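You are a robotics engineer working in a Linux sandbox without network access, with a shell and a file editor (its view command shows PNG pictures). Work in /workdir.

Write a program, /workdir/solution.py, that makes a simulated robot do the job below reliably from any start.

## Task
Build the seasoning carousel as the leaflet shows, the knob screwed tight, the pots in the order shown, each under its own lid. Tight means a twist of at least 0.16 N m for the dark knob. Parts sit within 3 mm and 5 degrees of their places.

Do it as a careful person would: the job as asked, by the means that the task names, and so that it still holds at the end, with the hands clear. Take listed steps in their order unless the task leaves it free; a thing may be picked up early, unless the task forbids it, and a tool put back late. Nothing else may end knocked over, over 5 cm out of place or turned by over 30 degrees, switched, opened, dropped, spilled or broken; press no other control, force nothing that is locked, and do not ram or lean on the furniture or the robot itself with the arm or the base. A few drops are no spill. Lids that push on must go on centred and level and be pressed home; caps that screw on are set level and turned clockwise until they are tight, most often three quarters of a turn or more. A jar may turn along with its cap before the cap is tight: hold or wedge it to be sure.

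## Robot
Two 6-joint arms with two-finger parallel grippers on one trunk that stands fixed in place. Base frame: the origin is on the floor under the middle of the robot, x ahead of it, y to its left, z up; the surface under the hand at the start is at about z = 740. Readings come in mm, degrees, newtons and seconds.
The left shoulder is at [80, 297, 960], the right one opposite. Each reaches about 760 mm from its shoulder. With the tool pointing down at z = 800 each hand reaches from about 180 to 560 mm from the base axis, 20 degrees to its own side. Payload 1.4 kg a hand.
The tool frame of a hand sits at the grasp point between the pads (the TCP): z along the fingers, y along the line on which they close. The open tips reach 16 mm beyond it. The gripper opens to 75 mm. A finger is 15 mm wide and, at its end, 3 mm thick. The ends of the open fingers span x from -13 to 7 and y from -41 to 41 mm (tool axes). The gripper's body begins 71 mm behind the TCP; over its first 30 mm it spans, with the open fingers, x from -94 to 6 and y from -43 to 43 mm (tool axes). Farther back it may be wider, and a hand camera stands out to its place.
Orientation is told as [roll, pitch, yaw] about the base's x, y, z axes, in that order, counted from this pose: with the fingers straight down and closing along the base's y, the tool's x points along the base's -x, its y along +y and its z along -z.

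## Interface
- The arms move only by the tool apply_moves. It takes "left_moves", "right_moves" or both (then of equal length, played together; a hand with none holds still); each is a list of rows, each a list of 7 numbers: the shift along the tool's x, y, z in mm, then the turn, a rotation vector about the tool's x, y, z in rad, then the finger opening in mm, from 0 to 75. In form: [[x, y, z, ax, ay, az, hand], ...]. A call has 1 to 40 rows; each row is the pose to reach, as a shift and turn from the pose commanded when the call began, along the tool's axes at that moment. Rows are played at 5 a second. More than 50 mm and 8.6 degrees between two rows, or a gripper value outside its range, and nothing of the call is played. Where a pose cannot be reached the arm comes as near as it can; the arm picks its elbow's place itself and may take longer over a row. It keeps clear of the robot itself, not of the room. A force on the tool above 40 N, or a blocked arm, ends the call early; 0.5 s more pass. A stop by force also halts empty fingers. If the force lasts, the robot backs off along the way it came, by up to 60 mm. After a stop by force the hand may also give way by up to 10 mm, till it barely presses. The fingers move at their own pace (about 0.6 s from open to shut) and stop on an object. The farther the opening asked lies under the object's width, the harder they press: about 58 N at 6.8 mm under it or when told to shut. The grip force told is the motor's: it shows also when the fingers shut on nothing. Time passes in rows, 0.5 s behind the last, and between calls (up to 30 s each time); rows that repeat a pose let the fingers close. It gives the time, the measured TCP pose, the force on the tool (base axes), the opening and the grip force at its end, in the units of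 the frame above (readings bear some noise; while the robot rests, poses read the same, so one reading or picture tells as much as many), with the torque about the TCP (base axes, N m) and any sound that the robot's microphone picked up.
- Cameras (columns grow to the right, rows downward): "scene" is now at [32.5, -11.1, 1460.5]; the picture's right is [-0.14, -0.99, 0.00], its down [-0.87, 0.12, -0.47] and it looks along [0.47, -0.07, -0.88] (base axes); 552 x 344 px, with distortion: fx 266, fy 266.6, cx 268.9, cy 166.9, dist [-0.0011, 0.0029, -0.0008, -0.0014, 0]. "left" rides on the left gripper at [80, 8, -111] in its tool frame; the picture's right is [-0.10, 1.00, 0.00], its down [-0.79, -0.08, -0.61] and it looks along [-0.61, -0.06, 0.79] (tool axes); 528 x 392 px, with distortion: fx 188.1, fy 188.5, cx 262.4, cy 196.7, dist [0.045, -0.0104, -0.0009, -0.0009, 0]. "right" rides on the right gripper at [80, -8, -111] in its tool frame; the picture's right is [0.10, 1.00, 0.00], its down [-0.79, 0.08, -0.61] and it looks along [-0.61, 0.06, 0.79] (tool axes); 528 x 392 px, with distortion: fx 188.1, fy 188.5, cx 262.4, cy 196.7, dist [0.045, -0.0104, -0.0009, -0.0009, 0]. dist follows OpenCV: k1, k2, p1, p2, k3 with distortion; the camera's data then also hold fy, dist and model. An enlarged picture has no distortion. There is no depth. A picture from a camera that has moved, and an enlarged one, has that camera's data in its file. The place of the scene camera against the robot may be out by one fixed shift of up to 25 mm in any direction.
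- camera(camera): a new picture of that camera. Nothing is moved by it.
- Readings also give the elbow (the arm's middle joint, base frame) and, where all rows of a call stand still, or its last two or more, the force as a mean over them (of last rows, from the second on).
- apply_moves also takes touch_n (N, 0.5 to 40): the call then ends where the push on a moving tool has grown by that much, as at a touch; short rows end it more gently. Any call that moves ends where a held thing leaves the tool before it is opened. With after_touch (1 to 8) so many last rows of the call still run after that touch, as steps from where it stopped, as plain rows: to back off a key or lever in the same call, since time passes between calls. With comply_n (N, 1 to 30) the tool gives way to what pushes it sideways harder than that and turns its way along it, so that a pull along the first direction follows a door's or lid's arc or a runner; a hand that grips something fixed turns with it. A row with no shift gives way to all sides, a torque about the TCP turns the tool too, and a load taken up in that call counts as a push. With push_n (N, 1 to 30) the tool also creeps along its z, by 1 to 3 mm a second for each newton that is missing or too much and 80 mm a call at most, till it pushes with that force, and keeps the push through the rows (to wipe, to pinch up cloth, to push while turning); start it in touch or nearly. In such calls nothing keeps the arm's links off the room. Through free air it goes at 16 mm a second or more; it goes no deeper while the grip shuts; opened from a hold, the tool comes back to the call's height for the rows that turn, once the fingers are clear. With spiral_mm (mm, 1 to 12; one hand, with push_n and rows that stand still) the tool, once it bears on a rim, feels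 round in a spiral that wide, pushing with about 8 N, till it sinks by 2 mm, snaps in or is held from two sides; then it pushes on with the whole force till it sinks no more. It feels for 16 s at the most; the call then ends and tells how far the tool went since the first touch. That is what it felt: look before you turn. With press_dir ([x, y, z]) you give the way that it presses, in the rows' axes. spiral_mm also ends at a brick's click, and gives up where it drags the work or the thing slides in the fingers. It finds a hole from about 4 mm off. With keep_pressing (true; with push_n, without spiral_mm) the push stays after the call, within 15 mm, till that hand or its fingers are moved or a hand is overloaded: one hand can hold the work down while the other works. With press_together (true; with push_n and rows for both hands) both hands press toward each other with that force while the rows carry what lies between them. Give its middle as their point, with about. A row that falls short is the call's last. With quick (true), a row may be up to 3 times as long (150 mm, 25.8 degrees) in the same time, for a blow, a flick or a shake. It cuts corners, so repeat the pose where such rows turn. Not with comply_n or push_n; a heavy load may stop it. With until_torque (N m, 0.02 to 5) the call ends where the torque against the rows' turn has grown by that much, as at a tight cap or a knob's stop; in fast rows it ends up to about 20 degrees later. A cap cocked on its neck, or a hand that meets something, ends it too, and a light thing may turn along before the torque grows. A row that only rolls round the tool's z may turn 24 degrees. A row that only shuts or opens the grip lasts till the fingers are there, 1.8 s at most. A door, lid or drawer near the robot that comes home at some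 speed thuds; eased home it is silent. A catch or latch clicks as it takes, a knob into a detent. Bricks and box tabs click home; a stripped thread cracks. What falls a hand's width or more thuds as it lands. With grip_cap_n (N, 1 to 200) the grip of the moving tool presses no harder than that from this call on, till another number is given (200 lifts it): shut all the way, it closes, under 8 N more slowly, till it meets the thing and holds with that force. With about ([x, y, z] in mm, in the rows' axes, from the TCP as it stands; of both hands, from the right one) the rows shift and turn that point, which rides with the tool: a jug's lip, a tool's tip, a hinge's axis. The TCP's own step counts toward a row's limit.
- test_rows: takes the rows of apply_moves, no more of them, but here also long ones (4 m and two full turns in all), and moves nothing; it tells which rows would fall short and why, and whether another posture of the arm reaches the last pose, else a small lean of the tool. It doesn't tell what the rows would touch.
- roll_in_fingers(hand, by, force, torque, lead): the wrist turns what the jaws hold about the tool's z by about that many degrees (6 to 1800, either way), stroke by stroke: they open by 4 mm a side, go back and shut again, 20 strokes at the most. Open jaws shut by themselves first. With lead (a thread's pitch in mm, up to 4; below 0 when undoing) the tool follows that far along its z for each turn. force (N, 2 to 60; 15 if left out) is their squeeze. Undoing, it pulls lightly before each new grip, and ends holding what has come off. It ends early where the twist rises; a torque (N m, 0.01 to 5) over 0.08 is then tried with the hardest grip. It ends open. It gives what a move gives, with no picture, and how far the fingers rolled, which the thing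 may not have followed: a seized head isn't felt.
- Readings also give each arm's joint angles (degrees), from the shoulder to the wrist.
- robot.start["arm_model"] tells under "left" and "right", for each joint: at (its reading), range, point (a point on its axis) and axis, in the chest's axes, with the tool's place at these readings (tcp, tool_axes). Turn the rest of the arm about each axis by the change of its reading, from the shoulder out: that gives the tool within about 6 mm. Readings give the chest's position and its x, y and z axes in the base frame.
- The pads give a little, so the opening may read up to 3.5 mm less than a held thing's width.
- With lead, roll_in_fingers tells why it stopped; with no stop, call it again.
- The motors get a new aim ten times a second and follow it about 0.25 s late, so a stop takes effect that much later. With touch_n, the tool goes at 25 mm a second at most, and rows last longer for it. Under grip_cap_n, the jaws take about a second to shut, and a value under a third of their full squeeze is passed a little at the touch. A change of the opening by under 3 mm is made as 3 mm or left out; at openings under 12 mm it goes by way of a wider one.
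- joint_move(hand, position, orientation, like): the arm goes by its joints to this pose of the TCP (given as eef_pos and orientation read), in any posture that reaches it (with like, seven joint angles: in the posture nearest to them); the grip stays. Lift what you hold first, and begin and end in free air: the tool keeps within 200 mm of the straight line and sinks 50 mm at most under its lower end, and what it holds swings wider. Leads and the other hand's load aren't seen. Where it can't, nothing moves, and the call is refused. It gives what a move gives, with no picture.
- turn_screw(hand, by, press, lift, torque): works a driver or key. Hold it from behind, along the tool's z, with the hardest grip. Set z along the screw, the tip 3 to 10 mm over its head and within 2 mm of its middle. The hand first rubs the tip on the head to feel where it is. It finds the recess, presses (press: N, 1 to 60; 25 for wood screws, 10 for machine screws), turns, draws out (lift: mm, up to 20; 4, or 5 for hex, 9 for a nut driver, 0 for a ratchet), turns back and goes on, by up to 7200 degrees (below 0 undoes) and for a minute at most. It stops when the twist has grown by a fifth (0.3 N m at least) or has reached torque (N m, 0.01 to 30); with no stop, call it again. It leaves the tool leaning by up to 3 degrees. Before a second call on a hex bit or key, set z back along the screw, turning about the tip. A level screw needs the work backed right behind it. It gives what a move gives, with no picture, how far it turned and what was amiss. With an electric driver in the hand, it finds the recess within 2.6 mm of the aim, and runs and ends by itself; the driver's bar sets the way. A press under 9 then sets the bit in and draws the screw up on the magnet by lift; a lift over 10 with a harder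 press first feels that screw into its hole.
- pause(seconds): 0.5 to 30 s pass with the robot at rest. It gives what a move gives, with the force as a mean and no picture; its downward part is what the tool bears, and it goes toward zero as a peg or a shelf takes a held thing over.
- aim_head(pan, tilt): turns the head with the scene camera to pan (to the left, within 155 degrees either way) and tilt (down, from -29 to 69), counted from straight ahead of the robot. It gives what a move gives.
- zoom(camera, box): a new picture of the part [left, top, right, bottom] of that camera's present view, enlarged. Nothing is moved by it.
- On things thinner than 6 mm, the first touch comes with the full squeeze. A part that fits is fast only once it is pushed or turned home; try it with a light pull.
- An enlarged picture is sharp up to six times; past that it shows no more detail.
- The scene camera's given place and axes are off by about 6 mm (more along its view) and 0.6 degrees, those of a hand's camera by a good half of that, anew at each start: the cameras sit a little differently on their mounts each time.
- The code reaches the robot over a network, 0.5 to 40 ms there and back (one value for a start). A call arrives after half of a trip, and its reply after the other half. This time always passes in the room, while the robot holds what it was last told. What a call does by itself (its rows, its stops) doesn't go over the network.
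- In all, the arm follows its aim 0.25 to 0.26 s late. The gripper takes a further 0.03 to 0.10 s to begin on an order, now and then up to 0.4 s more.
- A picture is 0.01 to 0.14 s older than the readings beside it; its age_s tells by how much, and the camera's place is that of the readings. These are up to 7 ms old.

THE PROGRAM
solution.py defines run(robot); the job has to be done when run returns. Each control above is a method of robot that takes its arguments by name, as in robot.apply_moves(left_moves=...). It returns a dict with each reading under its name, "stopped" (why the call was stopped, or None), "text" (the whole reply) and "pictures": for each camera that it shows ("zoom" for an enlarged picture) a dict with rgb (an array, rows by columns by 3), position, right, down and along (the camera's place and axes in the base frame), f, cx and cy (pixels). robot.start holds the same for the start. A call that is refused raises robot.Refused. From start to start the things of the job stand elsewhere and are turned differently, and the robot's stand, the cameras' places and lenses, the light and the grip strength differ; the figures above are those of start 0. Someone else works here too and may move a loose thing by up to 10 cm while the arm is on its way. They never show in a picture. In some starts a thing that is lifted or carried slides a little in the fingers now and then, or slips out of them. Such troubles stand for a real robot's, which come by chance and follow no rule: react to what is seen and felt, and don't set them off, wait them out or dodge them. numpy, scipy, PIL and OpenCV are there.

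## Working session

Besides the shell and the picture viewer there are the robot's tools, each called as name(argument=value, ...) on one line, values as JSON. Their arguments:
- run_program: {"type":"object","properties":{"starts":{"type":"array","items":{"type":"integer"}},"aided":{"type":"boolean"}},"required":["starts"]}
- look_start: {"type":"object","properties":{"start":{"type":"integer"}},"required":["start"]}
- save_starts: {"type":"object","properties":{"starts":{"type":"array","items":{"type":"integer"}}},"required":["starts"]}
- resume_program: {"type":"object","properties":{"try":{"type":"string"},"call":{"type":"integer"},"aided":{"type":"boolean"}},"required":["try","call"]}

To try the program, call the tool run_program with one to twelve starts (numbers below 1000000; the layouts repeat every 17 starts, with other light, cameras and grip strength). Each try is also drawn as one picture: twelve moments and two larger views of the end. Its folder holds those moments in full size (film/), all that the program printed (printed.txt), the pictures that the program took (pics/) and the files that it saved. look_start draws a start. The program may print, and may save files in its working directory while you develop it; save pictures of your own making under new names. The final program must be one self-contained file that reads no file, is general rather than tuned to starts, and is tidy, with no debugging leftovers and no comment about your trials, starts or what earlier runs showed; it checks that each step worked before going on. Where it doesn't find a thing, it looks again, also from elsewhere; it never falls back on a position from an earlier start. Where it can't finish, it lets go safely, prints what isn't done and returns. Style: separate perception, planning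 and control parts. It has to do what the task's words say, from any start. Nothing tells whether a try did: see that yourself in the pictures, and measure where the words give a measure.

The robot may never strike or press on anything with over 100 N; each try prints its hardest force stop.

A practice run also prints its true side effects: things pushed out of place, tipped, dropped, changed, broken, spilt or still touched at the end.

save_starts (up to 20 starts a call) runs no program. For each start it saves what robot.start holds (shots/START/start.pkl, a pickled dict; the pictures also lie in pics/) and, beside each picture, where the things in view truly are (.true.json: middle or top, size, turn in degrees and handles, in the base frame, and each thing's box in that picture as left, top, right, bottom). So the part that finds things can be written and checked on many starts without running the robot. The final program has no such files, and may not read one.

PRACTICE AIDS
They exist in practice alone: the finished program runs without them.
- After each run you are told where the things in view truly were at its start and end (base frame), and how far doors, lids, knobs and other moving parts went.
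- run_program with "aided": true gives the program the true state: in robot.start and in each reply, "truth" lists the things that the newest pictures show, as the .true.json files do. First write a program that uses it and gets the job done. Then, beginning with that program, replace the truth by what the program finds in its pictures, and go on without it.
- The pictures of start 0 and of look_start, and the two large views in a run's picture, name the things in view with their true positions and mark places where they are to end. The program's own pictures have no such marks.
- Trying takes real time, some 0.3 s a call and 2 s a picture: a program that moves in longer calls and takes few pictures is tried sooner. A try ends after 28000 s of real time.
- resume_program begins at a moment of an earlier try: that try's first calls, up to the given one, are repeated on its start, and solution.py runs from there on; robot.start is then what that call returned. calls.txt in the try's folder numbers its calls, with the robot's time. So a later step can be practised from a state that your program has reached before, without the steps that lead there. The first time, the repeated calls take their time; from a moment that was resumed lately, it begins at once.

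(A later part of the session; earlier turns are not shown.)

View /workdir/pics/a.png

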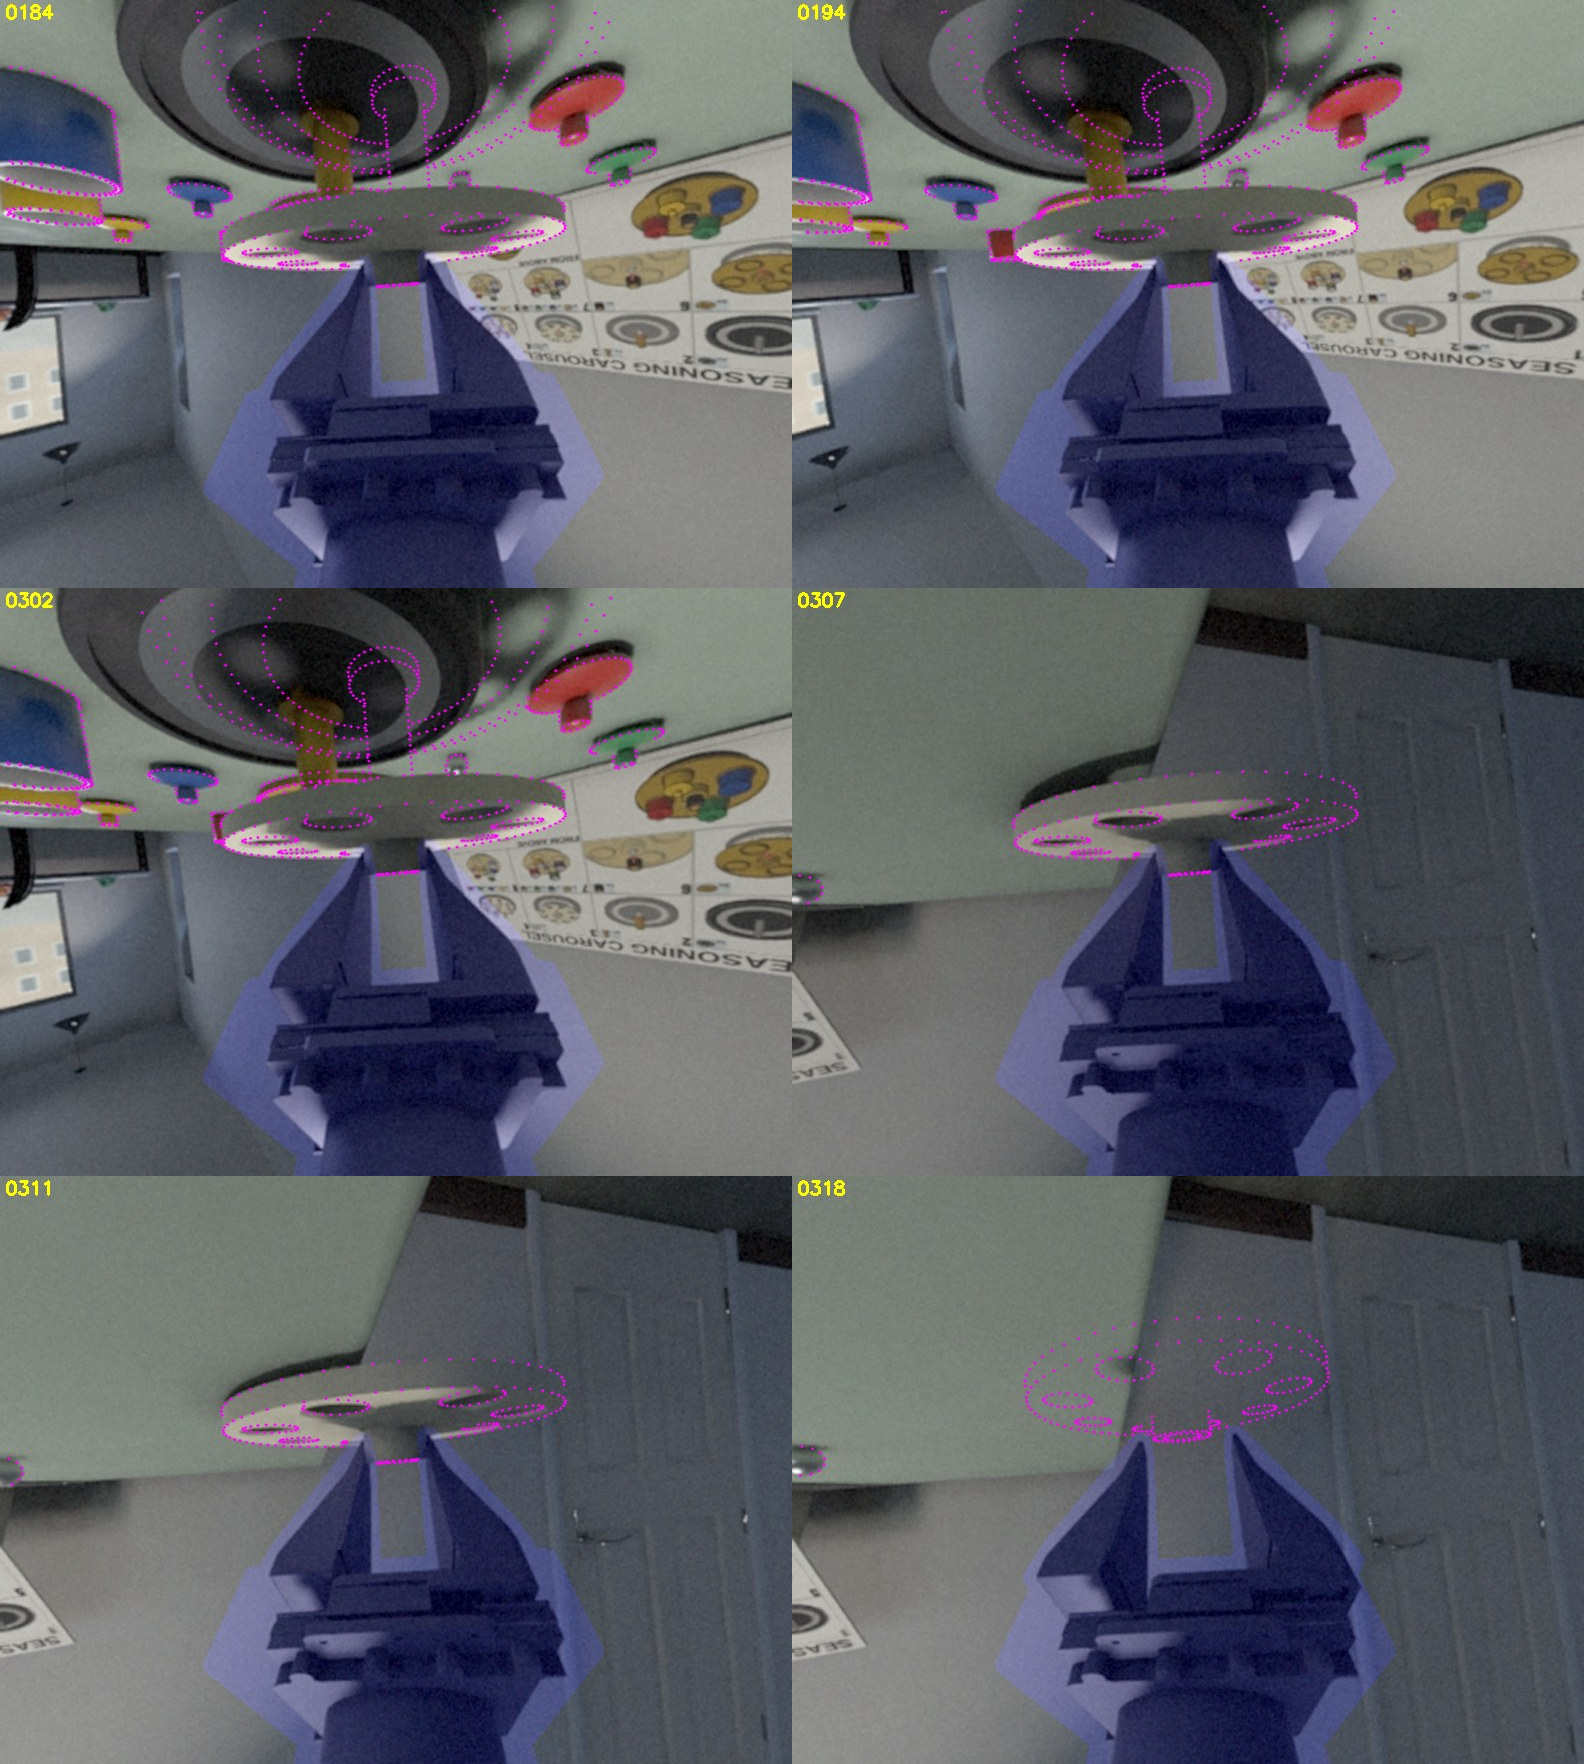

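```bash
cd /workdir; wc -l src/*.py; cat build.py; ls dev
```

```text
   375 src/a_geometry.py
   242 src/b_fit.py
   296 src/c_find.py
   158 src/d_model.py
   258 src/e_plan.py
   273 src/f_control.py
   488 src/g_job.py
  2090 total
"""build.py [final] [stop=EXPR] [from=runs/X/c_NNNN.bin] [extra=file]"""
import sys,glob,base64
src=''.join(open(f).read() for f in sorted(glob.glob('/workdir/src/*.py')))
a=dict((x.split('=',1)+[1])[:2] for x in sys.argv[1:])
if 'final' in a: src=''.join(l for l in src.splitlines(True) if not l.rstrip().endswith('# dbg'))
else:
    src+=open('/workdir/dev/hooks.py').read()
    if 'stop' in a: src+='DEV.stop=lambda job: %s\n'%a['stop']
    if 'from' in a: src+='DEV.saved=%r\n'%base64.b64encode(open(a['from'],'rb').read())
    if 'extra' in a: src+=open(a['extra']).read()
compile(src,'solution.py','exec');open('/workdir/solution.py','w').write(src);print(len(src.splitlines()),'lines')
base0.py
c17_308.bin
cam007.npy
conv.py
crop.py
d2c.py
dims007.pkl
e1.py
e2.py
e3.py
e4.py
e5.py
e6.py
ed.py
few.py
hk.py
hooks.py
lay.py
loc_007_start2.pkl
loc_008_start19.pkl
loc_008_start2.pkl
loc_009_start2.pkl
lowst.py
m1.py
m2.py
m3.py
m4.py
m5.py
m6.py
m7.py
map_a.pkl
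map_b.pkl
mounts.pkl
ov.py
p1.py
p2.py
p3.py
sum.py
t1.py
t10.py
t11.py
t12.py
t13.py
t14.py
t15.py
t16.py
t17.py
t18.py
t19.py
t2.py
t20.py
t21.py
t22.py
t23.py
t24.py
t25.py
t26.py
t27.py
t28.py
t29.py
t3.py
t30.py
t31.py
t32.py
t33.py
t4.py
t40.py
t41.py
t5.py
t6.py
t7.py
t8.py
t9.py
tools.py
truemaps.pkl
vis0.py
x1.py
x2.py
x3.py
x4.py
x5.py
x6.py
x7.py
x8.py
```

```bash
cd /workdir; cat src/a_geometry.py
```

```text
"""Builds the seasoning carousel: bush, cage, balls, platter, knob, pots and lids.

The file has five parts: geometry, perception, planning, control and the job.
Lengths are in mm, angles in rad unless a name says otherwise; poses are 4x4 matrices.
"""
import collections
import contextlib
import functools
import itertools

import cv2
import numpy as np

# =====================================================================================
# Geometry: rigid motions and the shapes of the parts and of the hand
# =====================================================================================

DEG = np.pi / 180
UP = np.array([0.0, 0.0, 1.0])
TOOL_DOWN = np.diag([-1.0, 1.0, -1.0])
HANDS = ("left", "right")
TABLE = 740.0


def rotation(vector):
    return cv2.Rodrigues(np.asarray(vector, float).reshape(3))[0]


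def rotation_vector(matrix):
    skew = 0.5 * np.array([matrix[2, 1] - matrix[1, 2], matrix[0, 2] - matrix[2, 0],
                           matrix[1, 0] - matrix[0, 1]])
    sine, cosine = np.linalg.norm(skew), 0.5 * (np.trace(matrix) - 1)
    if cosine < -0.9:
        return cv2.Rodrigues(np.ascontiguousarray(matrix))[0].ravel()
    return skew * (np.arctan2(sine, cosine) / sine if sine > 1e-9 else 1.0)


def pose(position=(0, 0, 0), axes=None):
    result = np.eye(4)
    result[:3, 3] = position
    if axes is not None:
        u, _, vt = np.linalg.svd(axes)
        result[:3, :3] = u @ vt
    return result


def upright(position, yaw=0.0):
    return pose(position, rotation(UP * yaw))


def inverse(a):
    result = np.eye(4)
    result[:3, :3] = a[:3, :3].T
    result[:3, 3] = -a[:3, :3].T @ a[:3, 3]
    return result


def apply(a, points):
    return np.asarray(points, float) @ a[:3, :3].T + a[:3, 3]


def shifted(a, shift):
    """The pose moved by a shift along the room's axes."""
    result = a.copy()
    result[:3, 3] += shift
    return result


def turned(a, vector, pivot):
    """The pose turned about a point by a rotation vector along the room's axes."""
    turn = rotation(vector)
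    return pose(pivot + turn @ (a[:3, 3] - pivot), turn @ a[:3, :3])


def nudged(a, twist):
    """The pose changed by a small shift and turn along its own axes."""
    return a @ pose(twist[:3], rotation(twist[3:]))


def twist_between(a, b):
    step = inverse(a) @ b
    return np.r_[step[:3, 3], rotation_vector(step[:3, :3])]


def blend(a, b, share):
    return nudged(a, twist_between(a, b) * share)


def unit(vectors):
    return vectors / (np.linalg.norm(vectors, axis=-1, keepdims=True) + 1e-12)


def wrap(angle, period=2 * np.pi):
    return (angle + period / 2) % period - period / 2


def yaw_of(a):
    return np.arctan2(a[1, 0], a[0, 0])


def tilt_of(a):
    return np.arccos(np.clip(a[2, 2], -1, 1))


def read_pose(reply, hand):
    roll, pitch, yaw = np.radians(reply[f"{hand}_orientation"])
    return pose(reply[f"{hand}_eef_pos"],
                rotation([0, 0, yaw]) @ rotation([0, pitch, 0]) @ rotation([roll, 0, 0]) @ TOOL_DOWN)


def orientation_of(tool):
    m = tool[:3, :3] @ TOOL_DOWN
    return np.degrees([np.arctan2(m[2, 1], m[2, 2]), -np.arcsin(m[2, 0]), np.arctan2(m[1, 0], m[0, 0])]).tolist()


def camera_pose(picture):
    return pose(picture["position"], np.c_[picture["right"], picture["down"], picture["along"]])


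def ring(radius, count, first=0.0):
    angles = first + np.arange(count) * 2 * np.pi / count
    return radius * np.c_[np.cos(angles), np.sin(angles)]


def leaning(azimuth, lean):
    """Tool axes with level jaws and the fingers tipped from straight down toward an azimuth."""
    return rotation(UP * azimuth) @ rotation([0, -lean, 0]) @ TOOL_DOWN


class Shape:
    """A part, with its origin in the middle of its foot.

    tubes (x, y, inner radius, outer radius, bottom, top), a sphere or a slab (half length,
    half width, height) make up its volume. circles (x, y, radius, z), walls (x, y, radius,
    bottom, top) and lines (two ends) are the edges that show. It looks the same again after
    a turn by its period.
    """

    def __init__(self, tubes=(), circles=(), walls=(), lines=(), sphere=0.0, slab=None, period=None):
        def centred(rows, width):
            return np.array([(0,) * (width - len(row)) + tuple(row) for row in rows],
                            float).reshape(-1, width)
        self.tubes, self.circles, self.walls = centred(tubes, 6), centred(circles, 4), centred(walls, 5)
        self.lines = np.array(lines, float).reshape(-1, 2, 3)
        self.sphere, self.slab, self.period = sphere, slab, period
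        self.radius = max([sphere, *self.tubes[:, 3], *np.linalg.norm(self.lines[..., :2], axis=2).ravel()])
        self.height = max([2 * sphere, *self.tubes[:, 5], *self.lines[..., 2].ravel()])

    def hides(self, points, eye, slack=0.5):
        """Which points (in the part's frame) the part hides from an eye."""
        x, y, inner, outer, bottom, top = self.tubes.T[:, :, None]
        ray = eye - points
        rise = np.where(np.abs(ray[:, 2]) < 1e-6, 1e-6, ray[:, 2])
        a, b = (bottom + slack - points[:, 2]) / rise, (top - slack - points[:, 2]) / rise
        enter, leave = np.clip(np.minimum(a, b), 0, 1), np.clip(np.maximum(a, b), 0, 1)
        px, py, dx, dy = points[:, 0] - x, points[:, 1] - y, ray[:, 0], ray[:, 1]
        nearest = np.clip(-(px * dx + py * dy) / (dx * dx + dy * dy + 1e-9), enter, leave)
        least, first, last = (np.hypot(px + dx * t, py + dy * t) for t in (nearest, enter, leave))
        hit = (leave > enter) & (least < outer - slack) & (np.maximum(first, last) > inner + slack * (inner > 0))
        return hit.any(axis=0)

    def outline(self, eye, step):
        """Points and directions of the edges that show from an eye, about a step apart."""
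        points, directions = [], []
        if self.sphere:
            middle = UP * self.sphere
            distance = max(np.linalg.norm(eye - middle), 1.5 * self.sphere)
            toward = unit(eye - middle)
            side = unit(np.cross(toward, [0.3, 1.0, 0.1]))
            plane = np.array([side, np.cross(toward, side)])
            around = ring(1, int(np.clip(2 * np.pi * self.sphere / step, 14, 48)))
            sine = self.sphere / distance
            return (middle + self.sphere * (toward * sine + np.sqrt(1 - sine ** 2) * around @ plane),
                    around[:, ::-1] * [-1, 1] @ plane)
        for x, y, radius, z in self.circles:
            around = ring(1, int(np.clip(2 * np.pi * radius / step, 8, 72)))
            points.append(np.c_[around * radius + (x, y), np.full(len(around), z)])
            directions.append(np.c_[-around[:, 1], around[:, 0], np.zeros(len(around))])
        for x, y, radius, bottom, top in self.walls:
            distance = np.hypot(eye[0] - x, eye[1] - y)
            if distance < 1.1 * radius:
                continue
            heights = np.linspace(bottom, top, int(np.clip((top - bottom) / step, 2, 20)) + 2)[1:-1]
            for side in (-1, 1):
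                angle = np.arctan2(eye[1] - y, eye[0] - x) + side * np.arccos(radius / distance)
                foot = (x + radius * np.cos(angle), y + radius * np.sin(angle), 0)
                points.append(foot + heights[:, None] * UP)
                directions.append(np.tile(UP * side, (len(heights), 1)))
        for start, end in self.lines:
            count = int(np.clip(np.linalg.norm(end - start) / step, 1, 30))
            points.append(start + (np.arange(count)[:, None] + 0.5) / count * (end - start))
            directions.append(np.tile(unit(end - start), (count, 1)))
        points, directions = np.vstack(points), np.vstack(directions)
        shows = ~self.hides(points, eye)
        return points[shows], directions[shows]

    def distance(self, points):
        """How far points (in the part's frame) are outside the part; below zero inside it."""
        if self.sphere:
            return np.linalg.norm(points - UP * self.sphere, axis=-1) - self.sphere
        if self.slab:
            beyond = np.abs(points) - self.slab
            return np.linalg.norm(np.maximum(beyond, 0), axis=-1) + np.minimum(beyond.max(axis=-1), 0)
        result = np.inf
        for x, y, inner, outer, bottom, top in self.tubes:
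            radius = np.hypot(points[..., 0] - x, points[..., 1] - y)
            across = np.maximum(radius - outer, inner - radius) if inner > 15 else radius - outer
            along = np.maximum(points[..., 2] - top, bottom - points[..., 2])
            outside = np.hypot(np.maximum(across, 0), np.maximum(along, 0))
            result = np.minimum(result, outside + np.minimum(np.maximum(across, along), 0))
        return result

    def top(self, points, reach):
        """The part's greatest height within reach of each of some points on its foot plane."""
        result = np.full(len(points), -np.inf)
        if self.sphere:
            result[np.hypot(points[:, 0], points[:, 1]) < self.sphere + reach] = self.height
        if self.slab:
            result[(np.abs(points[:, :2]) < np.add(self.slab[:2], reach)).all(axis=1)] = self.slab[2]
        for x, y, inner, outer, _, top in self.tubes:
            radius = np.hypot(points[:, 0] - x, points[:, 1] - y)
            result = np.where((radius < outer + reach) & (radius >= inner - reach), np.maximum(result, top), result)
        return result


HOLES = ring(58.0, 8)
POCKETS = ring(66.0, 4, np.pi / 4)
DIMPLES = np.array([(x, y) for x in (-23, 23) for y in (-63, -21, 21, 63)], float)
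TRAY_CORNERS = np.array([(45, 85, 8), (-45, 85, 8), (-45, -85, 8), (45, -85, 8)], float)
SHAPES = {
    "tray": Shape(slab=tuple(TRAY_CORNERS[0]), lines=list(zip(TRAY_CORNERS, np.roll(TRAY_CORNERS, 1, axis=0))),
                  circles=[(x, y, 8.3, 8) for x, y in DIMPLES], period=np.pi),
    "base": Shape(tubes=[(0, 85, 0, 12), (79, 85, 0, 17), (0, 6, 0, 69), (0, 4, 0, 85)],
                  circles=[(85, 0), (84.3, 17), (79, 16.7), (50, 12), (66, 12)],
                  walls=[(85, 0, 16), (6, 14, 68)]),
    "bush": Shape(tubes=[(0, 16, 0, 5), (6.3, 10, 0, 52)],
                  circles=[(16, 0), (16, 5), (8.8, 53), (6.1, 53)], walls=[(10, 5, 51)]),
    "cage": Shape(tubes=[(0, 46, 0, 7), (0, 75, 0, 6), (70, 75, 0, 7), (10.35, 16, 0, 23)],
                  circles=[(75, 0), (75, 7), (16, 23), (10.2, 23)] + [(x, y, 10.4, 5.6) for x, y in HOLES],
                  walls=[(16, 7, 23)], period=np.pi / 4),
    "ball": Shape(tubes=[(0, 8.5, 3, 17)], sphere=10.0),
    "platter": Shape(tubes=[(0, 105, 0, 6), (102, 105, 0, 9), (10.4, 21, 0, 32)]
                     + [(x, y, 24.4, 27, 0, 12.3) for x, y in POCKETS],
                     circles=[(104.3, 0.3), (105, 9), (102, 9), (21, 32), (10.2, 32), (20.8, 6)]
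                     + [(x, y, r, z) for x, y in POCKETS for r, z in ((24.65, 10.8), (26.35, 12.4), (27.1, 6))],
                     walls=[(21, 6, 32)], period=np.pi / 2),
    "knob": Shape(tubes=[(0, 14.5, 0, 30), (0, 10, 0, 34)],
                  circles=[(14.5, 0), (14.5, 30), (9, 34)], walls=[(14.5, 0, 30)]),
    "pot": Shape(tubes=[(0, 22.4, 0, 4), (20.1, 22.4, 0, 42)],
                 circles=[(22.4, 0), (22.4, 42), (20.1, 42)], walls=[(22.4, 0, 42)]),
    "lid": Shape(tubes=[(0, 19.5, 0, 8), (0, 24, 7, 9), (0, 15, 7, 12), (0, 7.4, 0, 27.5)],
                 circles=[(24, 8.3), (6.3, 27.7)], walls=[(7.4, 14, 26)]),
}

CAMERA_SIDE = {"left": 8.0, "right": -8.0}
# One finger, as (x, distance from its pad, z) along the tool's axes: its corners, and the edges that its camera sees.
FINGER = np.array([(7, 0, 16), (7, 3, 16), (-7, 0, 16), (-7, 3, 16), (7, 8, -11), (-29, 0, -11), (-29, 7, -11),
                   (-50, 0, -32), (-50, 15, -32), (7, 25, -50), (7, 0, -62), (7, 27, -62), (-50, 0, -62),
                   (-50, 27, -62)], float)
FINGER_EDGES = np.array([[(6.8, 2.8, 15.7), (6.8, 7.6, -11.4)], [(6.8, 7.6, -11.4), (6.8, 17.4, -35)],
                         [(6.8, 0.9, 15.7), (6.8, 1.6, 15.7)], [(6.8, 1.6, 15.7), (6.8, 2.4, 15.7)],
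                         [(6.8, 0, 15.7), (-5.5, -0.1, 14.8)], [(-12, 0.1, 8.8), (-38, 1.3, -22.3)]])
FINGER_HEEL = np.array([(x, y, z) for x, z in ((-50, -32), (-94, -53), (-94, -62), (-50, -62))
                        for y in (0, 27)], float)


def box_corners(xs, ys, zs):
    return np.array(list(itertools.product(xs, ys, zs)), float)


def hand_pieces(hand, opening):
    """Convex pieces of the hand, each as its corners along the tool's axes; the camera comes last."""
    pieces = [piece * [1, side, 1] + [0, side * opening / 2, 0]
              for side in (-1, 1) for piece in (FINGER, FINGER_HEEL)]
    pieces.append(box_corners((-94, 6), (-46, 46), (-60, -85)))
    pieces.append(np.array([(x - 44, y, z) for x, y in ring(33, 8) for z in (-85, -170)]))
    side = CAMERA_SIDE[hand]
    pieces.append(box_corners((-15, 78), (side - 8, side + 8), (-114, -124)))
    pieces.append(np.array([(x, side + y, z) for x, z in ((87, -102), (103, -119), (89, -133), (73, -117))
                            for y in (-17, 17)], float))
    return pieces


def spins(axis, angles):
    """Rotation matrices about one axis, for an array of angles."""
    cross = np.cross(np.eye(3), axis)
    angles = np.asarray(angles)[..., None, None]
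    return np.eye(3) + np.sin(angles) * cross + (1 - np.cos(angles)) * (cross @ cross)


def angle_about(axis, start, end):
    """The angle about an axis that takes one direction to another."""
    return np.arctan2(np.cross(start, end) @ axis, (start * end).sum(axis=-1) - (start @ axis) * (end @ axis))


class Kinematics:
    """An arm with a yaw joint, three parallel pitch joints, a wrist yaw and a roll.

    Joint angles and poses may come in arrays of any shape.
    """

    LEAST_BEND = 12 * DEG

    def __init__(self, model, chest):
        self.used = [k for k, axis in enumerate(model["axis"]) if np.any(axis)]
        self.rest = np.radians(model["at"])[self.used]
        self.limits = np.radians(model["range"])[self.used]
        self.points = apply(chest, np.array(model["point"])[self.used])
        self.axes = unit(np.array(model["axis"])[self.used]) @ chest[:3, :3].T
        self.tool = chest @ pose(model["tcp"], np.transpose(model["tool_axes"]))
        self.wrist = self.points[5] + self.axes[5] * ((self.points[4] - self.points[5]) @ self.axes[5])
        self.upper_arm, self.forearm = np.diff(self.points[1:4], axis=0)
        self.straight = self.rest[2] - angle_about(self.axes[1], self.upper_arm, self.forearm)

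    def links(self, joints):
        """How each link has moved from its place at rest."""
        result, motion = [], np.eye(4)
        for k, (point, axis) in enumerate(zip(self.points, self.axes)):
            step = np.zeros(joints.shape[:-1] + (4, 4))
            step[..., :3, :3] = spins(axis, joints[..., k] - self.rest[k])
            step[..., :3, 3] = point - step[..., :3, :3] @ point
            step[..., 3, 3] = 1
            motion = motion @ step
            result.append(motion)
        return np.stack(result, axis=-3)

    def forward(self, joints):
        return self.links(joints)[..., 5, :, :] @ self.tool

    def skeleton(self, joints):
        """A point on each joint's axis, and these axes."""
        links = self.links(joints)
        turns = links[..., :3, :3]
        return (turns @ self.points[..., None])[..., 0] + links[..., :3, 3], (turns @ self.axes[..., None])[..., 0]

    def jacobian(self, joints, point=(0, 0, 0)):
        """How a point of the tool shifts and turns, along the room's axes, with each joint."""
        points, axes = self.skeleton(joints)
        return np.vstack([np.cross(axes, apply(self.forward(joints), point) - points).T, axes.T])

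    def solve(self, tool):
        """Joint angles with the elbow up; for a pose out of reach the elbow comes out straight."""
        def moved(turn, vectors):
            return (turn @ vectors[..., None])[..., 0]
        axes, hub = self.axes, self.points[0]
        motion = tool @ inverse(self.tool)
        wrist = motion[..., :3, :3] @ self.wrist + motion[..., :3, 3] - hub
        yaw = angle_about(axes[0], np.cross(axes[1], UP), wrist)
        back = spins(axes[0], -yaw)
        turn, wrist = back @ motion[..., :3, :3], moved(back, wrist) + hub
        side = np.sign(np.cross(axes[1], axes[5]) @ axes[4])
        pitch = angle_about(axes[1], axes[4], side * np.cross(axes[1], turn @ axes[5]))
        turn = spins(axes[1], -pitch) @ turn
        swing = angle_about(axes[4], axes[5], turn @ axes[5])
        roll = angle_about(axes[5], axes[4], spins(axes[4], -swing) @ turn @ axes[4])
        span = wrist - spins(axes[1], pitch) @ (self.wrist - self.points[3]) - self.points[1]
        a, b = np.linalg.norm(self.upper_arm), np.linalg.norm(self.forearm)
        bend = np.arccos(np.clip(((span * span).sum(axis=-1) - a * a - b * b) / (2 * a * b), -1, 1))
        elbow = self.straight + bend - self.rest[2]
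        shoulder = angle_about(axes[1], self.upper_arm + spins(axes[1], elbow) @ self.forearm, span)
        return self.rest + np.stack([yaw, shoulder, elbow, wrap(pitch - shoulder - elbow), swing, roll], axis=-1)

    def read(self, reply, hand):
        """The joint angles that best agree with both their own readings and that of the tool's pose."""
        joints, told = np.radians(reply[f"{hand}_joint angles"])[self.used], read_pose(reply, hand)
        tool = self.forward(joints)
        misfit = np.r_[told[:3, 3] - tool[:3, 3], rotation_vector(told[:3, :3] @ tool[:3, :3].T), np.zeros(6)]
        noise = np.r_[[0.28] * 3, [0.05 * DEG] * 9]
        effect = np.vstack([self.jacobian(joints), np.eye(6)])
        return joints + np.linalg.lstsq(effect / noise[:, None], misfit / noise, rcond=None)[0]

    def slack(self, joints):
        """How far the nearest joint is from its end; the elbow gains little reach as it comes straight."""
        room = np.minimum(joints - self.limits[:, 0], self.limits[:, 1] - joints).min(axis=-1)
        return np.minimum(room, 0.65 * (joints[..., 2] - self.straight - self.LEAST_BEND))
```

```bash
cd /workdir; cat src/e_plan.py
```

```text
# =====================================================================================
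# Planning: which hand takes a part, how it holds it, and by which way it goes
# =====================================================================================

# width between the pads; height of the fingertips over the part's foot, as a rule and for a hand that leans far out;
# height over its seat at which it enters; how far off its middle may be there; and its mass in kg
Handling = collections.namedtuple("Handling", "width tip high entry tolerance mass")
HANDLING = {
    "bush": Handling(20.0, 33.0, 43.0, 73.0, 1.0, 0.12),
    "cage": Handling(32.0, 9.5, 12.0, 48.0, 0.8, 0.11),
    "ball": Handling(20.0, 2.0, 4.5, 12.0, 1.5, 0.03),
    "platter": Handling(42.0, 12.0, 17.0, 33.0, 0.8, 0.35),
    "knob": Handling(29.0, 12.0, 21.0, 11.0, 0.8, 0.04),
    "pot": Handling(45.0, 22.0, 31.0, 6.5, 0.9, 0.06),
    "lid": Handling(15.0, 14.0, 18.0, 6.5, 1.0, 0.02),
}
PLATFORM = (182.0, 470.0, 853.0)  # the front, half width and top of the space that the robot's own body takes
PAD_MIDDLE = np.array([0.0, 0.0, 9.0])
FINGER_ROOM = 9.0
DIP = 9 * DEG  # a lid goes in with its far edge dipped
SHORT = {"lid": 2.5, "knob": 1.8}  # how far short of its seat a part begins to go in: a soft arm gives way outward
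AZIMUTHS = np.arange(-180, 180, 10) * DEG
LEANS = np.arange(-12, 70, 3) * DEG

# A hand, the tool's axes with which it picks the part and those with which it sets it down, and where.
Move = collections.namedtuple("Move", "cost arm part pick put seat")


def grasp_poses(kind, position, axes):
    """Tool poses with given axes (any array of them) that pinch a part standing at a position.

    A hand that leans far out pinches higher and with the ends of its pads, to keep its camera off the table.
    """
    sine, cosine, handling = -axes[..., 2, 0], -axes[..., 2, 2], HANDLING[kind]
    far = np.clip((np.arcsin(sine) - 42 * DEG) / (12 * DEG), 0, 1)
    pinched, along = 8 - 2.5 * far, 1.5 * sine + 1.5 * far
    depth = np.minimum(16 - (pinched - (7 - along) * np.abs(sine)) / cosine, 13)
    height = handling.tip + far * (handling.high - handling.tip) + pinched
    tools = np.tile(np.eye(4), axes.shape[:-2] + (1, 1))
    tools[..., :3, :3] = axes
    tools[..., :3, 3] = (position + UP * height[..., None] - axes[..., 0] * along[..., None]
                         - axes[..., 2] * depth[..., None])
    return tools


def placing_pose(part, seat, axes):
    """The tool pose, with axes near the given ones, at which a held part stands level on a seat."""
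    tool, shape = pose(axes=axes), part.shape
    if not shape.sphere:
        tool = turned(tool, np.cross((tool @ part.local)[:3, 2], UP), np.zeros(3))
    if part.kind == "platter" and seat.parent:
        tool = turned(tool, UP * wrap(yaw_of(seat.pose) - yaw_of(tool @ part.local), shape.period), np.zeros(3))
    return shifted(tool, seat.position + UP * shape.sphere - apply(tool @ part.local, UP * shape.sphere))


def dips(seat):
    return seat.kind == "lid" and seat.parent is not None


def entering_pose(part, seat, axes):
    """The placing pose as a part begins to go in."""
    tool = placing_pose(part, seat, axes)
    jaws = tool[:3, 1]
    if dips(seat):
        tool = shifted(turned(tool, DIP * jaws, seat.position), 3 * UP)
    return shifted(tool, SHORT.get(seat.kind, 0.0) * np.cross(UP, jaws)) if seat.parent else tool


@functools.lru_cache(maxsize=None)
def hand_cloud(hand, opening, spacing):
    """Points all over the hand, along the tool's axes."""
    pieces = hand_pieces(hand, opening)
    points = np.vstack([np.linspace(a, b, int(np.linalg.norm(a - b) / spacing) + 2)
                        for piece in pieces for a, b in itertools.combinations(piece, 2)])
    return np.vstack(pieces + [points[np.unique(np.round(points / spacing), axis=0, return_index=True)[1]]])


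def clearance(hand, opening, tools, things):
    """For each tool pose, the room round the hand as a share of the room that it should have."""
    cloud = hand_cloud(hand, opening, 9.0)
    wanted = np.clip(5 + 0.07 * (16 - cloud[:, 2]), 5, 12)
    points = cloud @ tools[:, :3, :3].transpose(0, 2, 1) + tools[:, None, :3, 3]
    points[..., 2] += 5 * (cloud[:, 2] > 0)
    which, index = np.nonzero(points[..., 2] < TABLE + 115)
    points = points[which, index]
    room = points[:, 2] - TABLE
    for body in things:
        place, reach = body.pose, max(body.shape.radius, body.shape.height) + 15
        near = np.flatnonzero((np.abs(points[:, 0] - place[0, 3]) < reach) & (np.abs(points[:, 1] - place[1, 3]) < reach))
        if len(near):
            room[near] = np.minimum(room[near], body.shape.distance(apply(inverse(place), points[near])))
    result = np.ones(len(tools))
    np.minimum.at(result, which, room / wanted[index])
    return result


def platform_lift(arm, cloud, joints, margin):
    """How far the hand must rise, at each of some postures, to keep a margin from the robot's own platform."""
    tools = arm.kinematics.forward(joints)
    x, y, z = np.moveaxis(cloud @ tools[:, :3, :3].transpose(0, 2, 1) + tools[:, None, :3, 3], -1, 0)
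    over = (x < PLATFORM[0] + margin) & (np.abs(y) < PLATFORM[1] + margin)
    return np.maximum((PLATFORM[2] + margin - z) * over, 0).max(axis=1, initial=0)


def pose_costs(arm, kind, tools, things, rise):
    """How awkward each tool pose is, with a straight rise above it; infinite where it can't be had."""
    joints, slack = arm.model.joints(tools)
    above = tools.copy()
    above[..., 2, 3] += rise
    slack = np.minimum(slack, arm.model.joints(above)[1] + 3 * DEG)
    able = slack > 3 * DEG
    opening, room = HANDLING[kind].width + 2 * FINGER_ROOM, np.zeros(able.shape)
    near = able & (tools[..., 0, 3] < PLATFORM[0] + 220)
    cramped = np.zeros(able.shape)
    for margin in (4, 10, 18):
        cramped[near] += platform_lift(arm, hand_cloud(arm.hand, opening, 14.0), joints[near], margin) > 0
    able &= cramped < 3
    room[able] = clearance(arm.hand, opening, tools[able], things)
    lean = np.arcsin(-tools[..., 2, 0])
    costs = (4 * np.maximum(1 - slack / (25 * DEG), 0) ** 2 + 12 * (1 - room) ** 2 + cramped ** 2
             + ((lean - 15 * DEG) / (45 * DEG)) ** 2 + 0.3 * (joints[..., 5] / (90 * DEG)) ** 2)
    return np.where(able & (room > 0.15), costs, np.inf)


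class Planner:
    """Chooses among hands, grasps and stops on the way, for the things as they stand now."""

    AXES = np.array([[leaning(azimuth, lean) for lean in LEANS] for azimuth in AZIMUTHS])
    RELAY = 3.0

    def __init__(self, arms, things):
        self.arms, self.things, self.tables = arms, things, {}

    def _costs(self, arm, part, spot):
        """The tool's axes and their costs, by azimuth and lean, for holding a part where it is or on a seat."""
        if (arm, spot) not in self.tables:
            axes, things, rise = self.AXES, self.things, 50.0
            if spot is not part:
                things = [body for body in things if body is not part] + [spot]
                rise += entry_height(spot)
                if part.kind == "platter":
                    axes = rotation(UP * (yaw_of(spot.pose) - yaw_of(part.pose))) @ axes
            tools = grasp_poses(part.kind, spot.position + UP * release_height(part.kind, spot), axes)
            costs = pose_costs(arm, part.kind, tools, things, rise)
            if spot is not part and dips(spot):
                steps = round(DIP / (LEANS[1] - LEANS[0]))
                costs = np.maximum(costs, np.pad(costs, ((0, 0), (steps, 0)), constant_values=np.inf)[:, :-steps])
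            self.tables[arm, spot] = axes, costs
        return self.tables[arm, spot]

    def _direct(self, arm, part, start, seat):
        (pick_axes, pick), (put_axes, put) = self._costs(arm, part, start), self._costs(arm, part, seat)
        if part.shape.sphere:
            a, b = (np.unravel_index(costs.argmin(), costs.shape) for costs in (pick, put))
            return Move(pick[a] + put[b], arm, part, pick_axes[a], put_axes[b], seat)
        total = pick[:, None] + put[None]
        if part.kind == "platter" and seat.parent and start.parent is None:
            total[np.abs(wrap(AZIMUTHS[:, None] - AZIMUTHS, part.shape.period)) > DEG] = np.inf
        a, b, lean = np.unravel_index(total.argmin(), total.shape)
        return Move(total[a, b, lean], arm, part, pick_axes[a, lean], put_axes[b, lean], seat)

    def _best(self, part, start, seat):
        return min((self._direct(arm, part, start, seat) for arm in self.arms), key=lambda move: move.cost)

    def free_spots(self, part, near, count):
        """Roomy places on the table for a part, near a point and apart from one another."""
        spots = np.stack(np.meshgrid(np.arange(230 + part.shape.radius, 700, 15), np.arange(-450, 451, 15), [TABLE]),
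                         axis=-1).reshape(-1, 3)
        room = np.min([np.linalg.norm(spots[:, :2] - body.position[:2], axis=1) - body.shape.radius
                       for body in self.things if body is not part], axis=0) - part.shape.radius
        costs = np.where(room > 15, np.linalg.norm(spots - near, axis=1) + 3 * np.maximum(55 - room, 0), np.inf)
        chosen = []
        while len(chosen) < count and np.isfinite(costs.min()):
            spot = spots[costs.argmin()]
            chosen.append(Body(upright(spot, yaw_of(part.pose)), kind=part.kind))
            costs[np.linalg.norm(spots - spot, axis=1) < 60] = np.inf
        return chosen

    def next_move(self, parts, seats):
        """The best move that brings one of some like parts to one of some seats, or else nearer to it."""
        best = min((self._best(part, part, seat) for part in parts for seat in seats), key=lambda move: move.cost)
        if best.cost > self.RELAY:
            part = min(parts, key=lambda body: min(self._costs(arm, body, body)[1].min() for arm in self.arms))
            for spot in self.free_spots(part, np.array([380.0, 0.0, TABLE]), 5):
                first = self._best(part, part, spot)
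                cost = first.cost + min(self._best(part, spot, seat).cost for seat in seats) + self.RELAY
                if cost < best.cost:
                    best = first._replace(cost=cost)
        return best if np.isfinite(best.cost) else None

    def set_aside(self, move):
        """The move that sets a held part down on the table instead, with the grip that the hand has."""
        arm, part, moves = move.arm, move.part, []
        lean = np.abs(np.sin(LEANS) + move.put[2, 0]).argmin()
        for spot in self.free_spots(part, np.array([450.0, 200.0 * arm.side, TABLE]), 12):
            axes, costs = (table[:, lean] for table in self._costs(arm, part, spot))
            moves.append(move._replace(cost=costs.min(), put=axes[costs.argmin()], seat=spot))
        return min(moves, key=lambda option: option.cost, default=move)

    def stroke(self, part):
        """The best hand for turning a part clockwise where it stands, and the tool's axes along one stroke."""
        options = []
        for arm, count in itertools.product(self.arms, range(4, 15)):
            axes, costs = self._costs(arm, part, part)
            worst = np.max([np.roll(costs, k, axis=0) for k in range(count + 1)], axis=0)
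            first, lean = np.unravel_index(worst.argmin(), worst.shape)
            sweep = [rotation(-UP * angle) @ axes[first, lean] for angle in np.arange(10 * count + 1, step=5) * DEG]
            options.append((worst.min() + 15 / count, arm, np.array(sweep)))
        cost, arm, sweep = min(options, key=lambda option: option[0])
        return (arm, sweep) if np.isfinite(cost) else None


def entry_height(seat):
    """How far over a seat its part first meets the rim or the spindle that guides it."""
    return HANDLING[seat.kind].entry if seat.parent else 0.0


def release_height(kind, seat):
    """How far over its seat a part is let go: the fingers can't follow a ball into the cage."""
    return 11.5 if kind == "ball" and seat.parent is not None and seat.parent.kind == "cage" else 0.0


def route(arm, goal, things, side=15.0, over=18.0, floor=34.0):
    """Tool poses from the hand's present one to a goal: up, across just clear of all things, and down.

    The floor keeps the hand over small things that may have been moved since they were last seen.
    """
    start, hub = arm.tool.pose, arm.kinematics.points[0]
    shares = np.linspace(0, 1, int(np.linalg.norm(goal[:3, 3] - start[:3, 3]) / 12) + 10)
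    places = start[:3, 3] + shares[:, None] * (goal[:3, 3] - start[:3, 3])
    rays = places[:, :2] - hub[:2]
    radii, bearings = np.linalg.norm(rays, axis=1), np.arctan2(rays[:, 1], rays[:, 0])
    places[:, :2] = hub[:2] + unit(rays) * np.maximum(radii, np.interp(shares, (0, 1), np.minimum(radii[[0, -1]], 300)))[:, None]
    ends = [upright((0, 0, 0), -bearings[k]) @ pose(axes=end[:3, :3]) for k, end in ((0, start), (-1, goal))]
    tools = np.array([upright(place, bearing) @ blend(*ends, share) for place, bearing, share in zip(places, bearings, shares)])
    cloud = hand_cloud(arm.hand, 10 * np.ceil(max(arm.opening, arm.grip) / 10), 25.0)
    if arm.held:
        radius = arm.held.shape.radius
        disc = np.vstack([ring(r, int(r / 3) + 6) for r in np.arange(radius, 0, -18)])
        cloud = np.vstack([cloud, apply(arm.held.local, np.c_[disc, np.zeros(len(disc))])])
    points = (cloud @ tools[:, :3, :3].transpose(0, 2, 1) + tools[:, None, :3, 3]).reshape(-1, 3)
    ground = np.full(len(points), TABLE + floor)
    for body in things:
        if body is not arm.held:
            ground = np.maximum(ground, body.summit(points, side))
    heights = places[:, 2] + np.maximum((ground + over - points[:, 2]).reshape(len(tools), -1).max(axis=1),
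                                        platform_lift(arm, cloud, arm.model.joints(tools)[0], 15))
    along = np.r_[0, np.cumsum(np.linalg.norm(np.diff(places[:, :2], axis=0), axis=1) + 1.0)]
    heights = (heights[None] - 1.2 * np.abs(along[:, None] - along)).max(axis=1)
    tools[:, 2, 3] = np.minimum(np.maximum.accumulate(heights), np.maximum.accumulate(heights[::-1])[::-1])
    return np.vstack([straight(start, tools[0]), tools, straight(tools[-1], goal)])


def straight(start, goal):
    count = int(np.linalg.norm(goal[:3, 3] - start[:3, 3]) / 8) + 2
    return np.array([blend(start, goal, share) for share in np.linspace(0, 1, count)])
```

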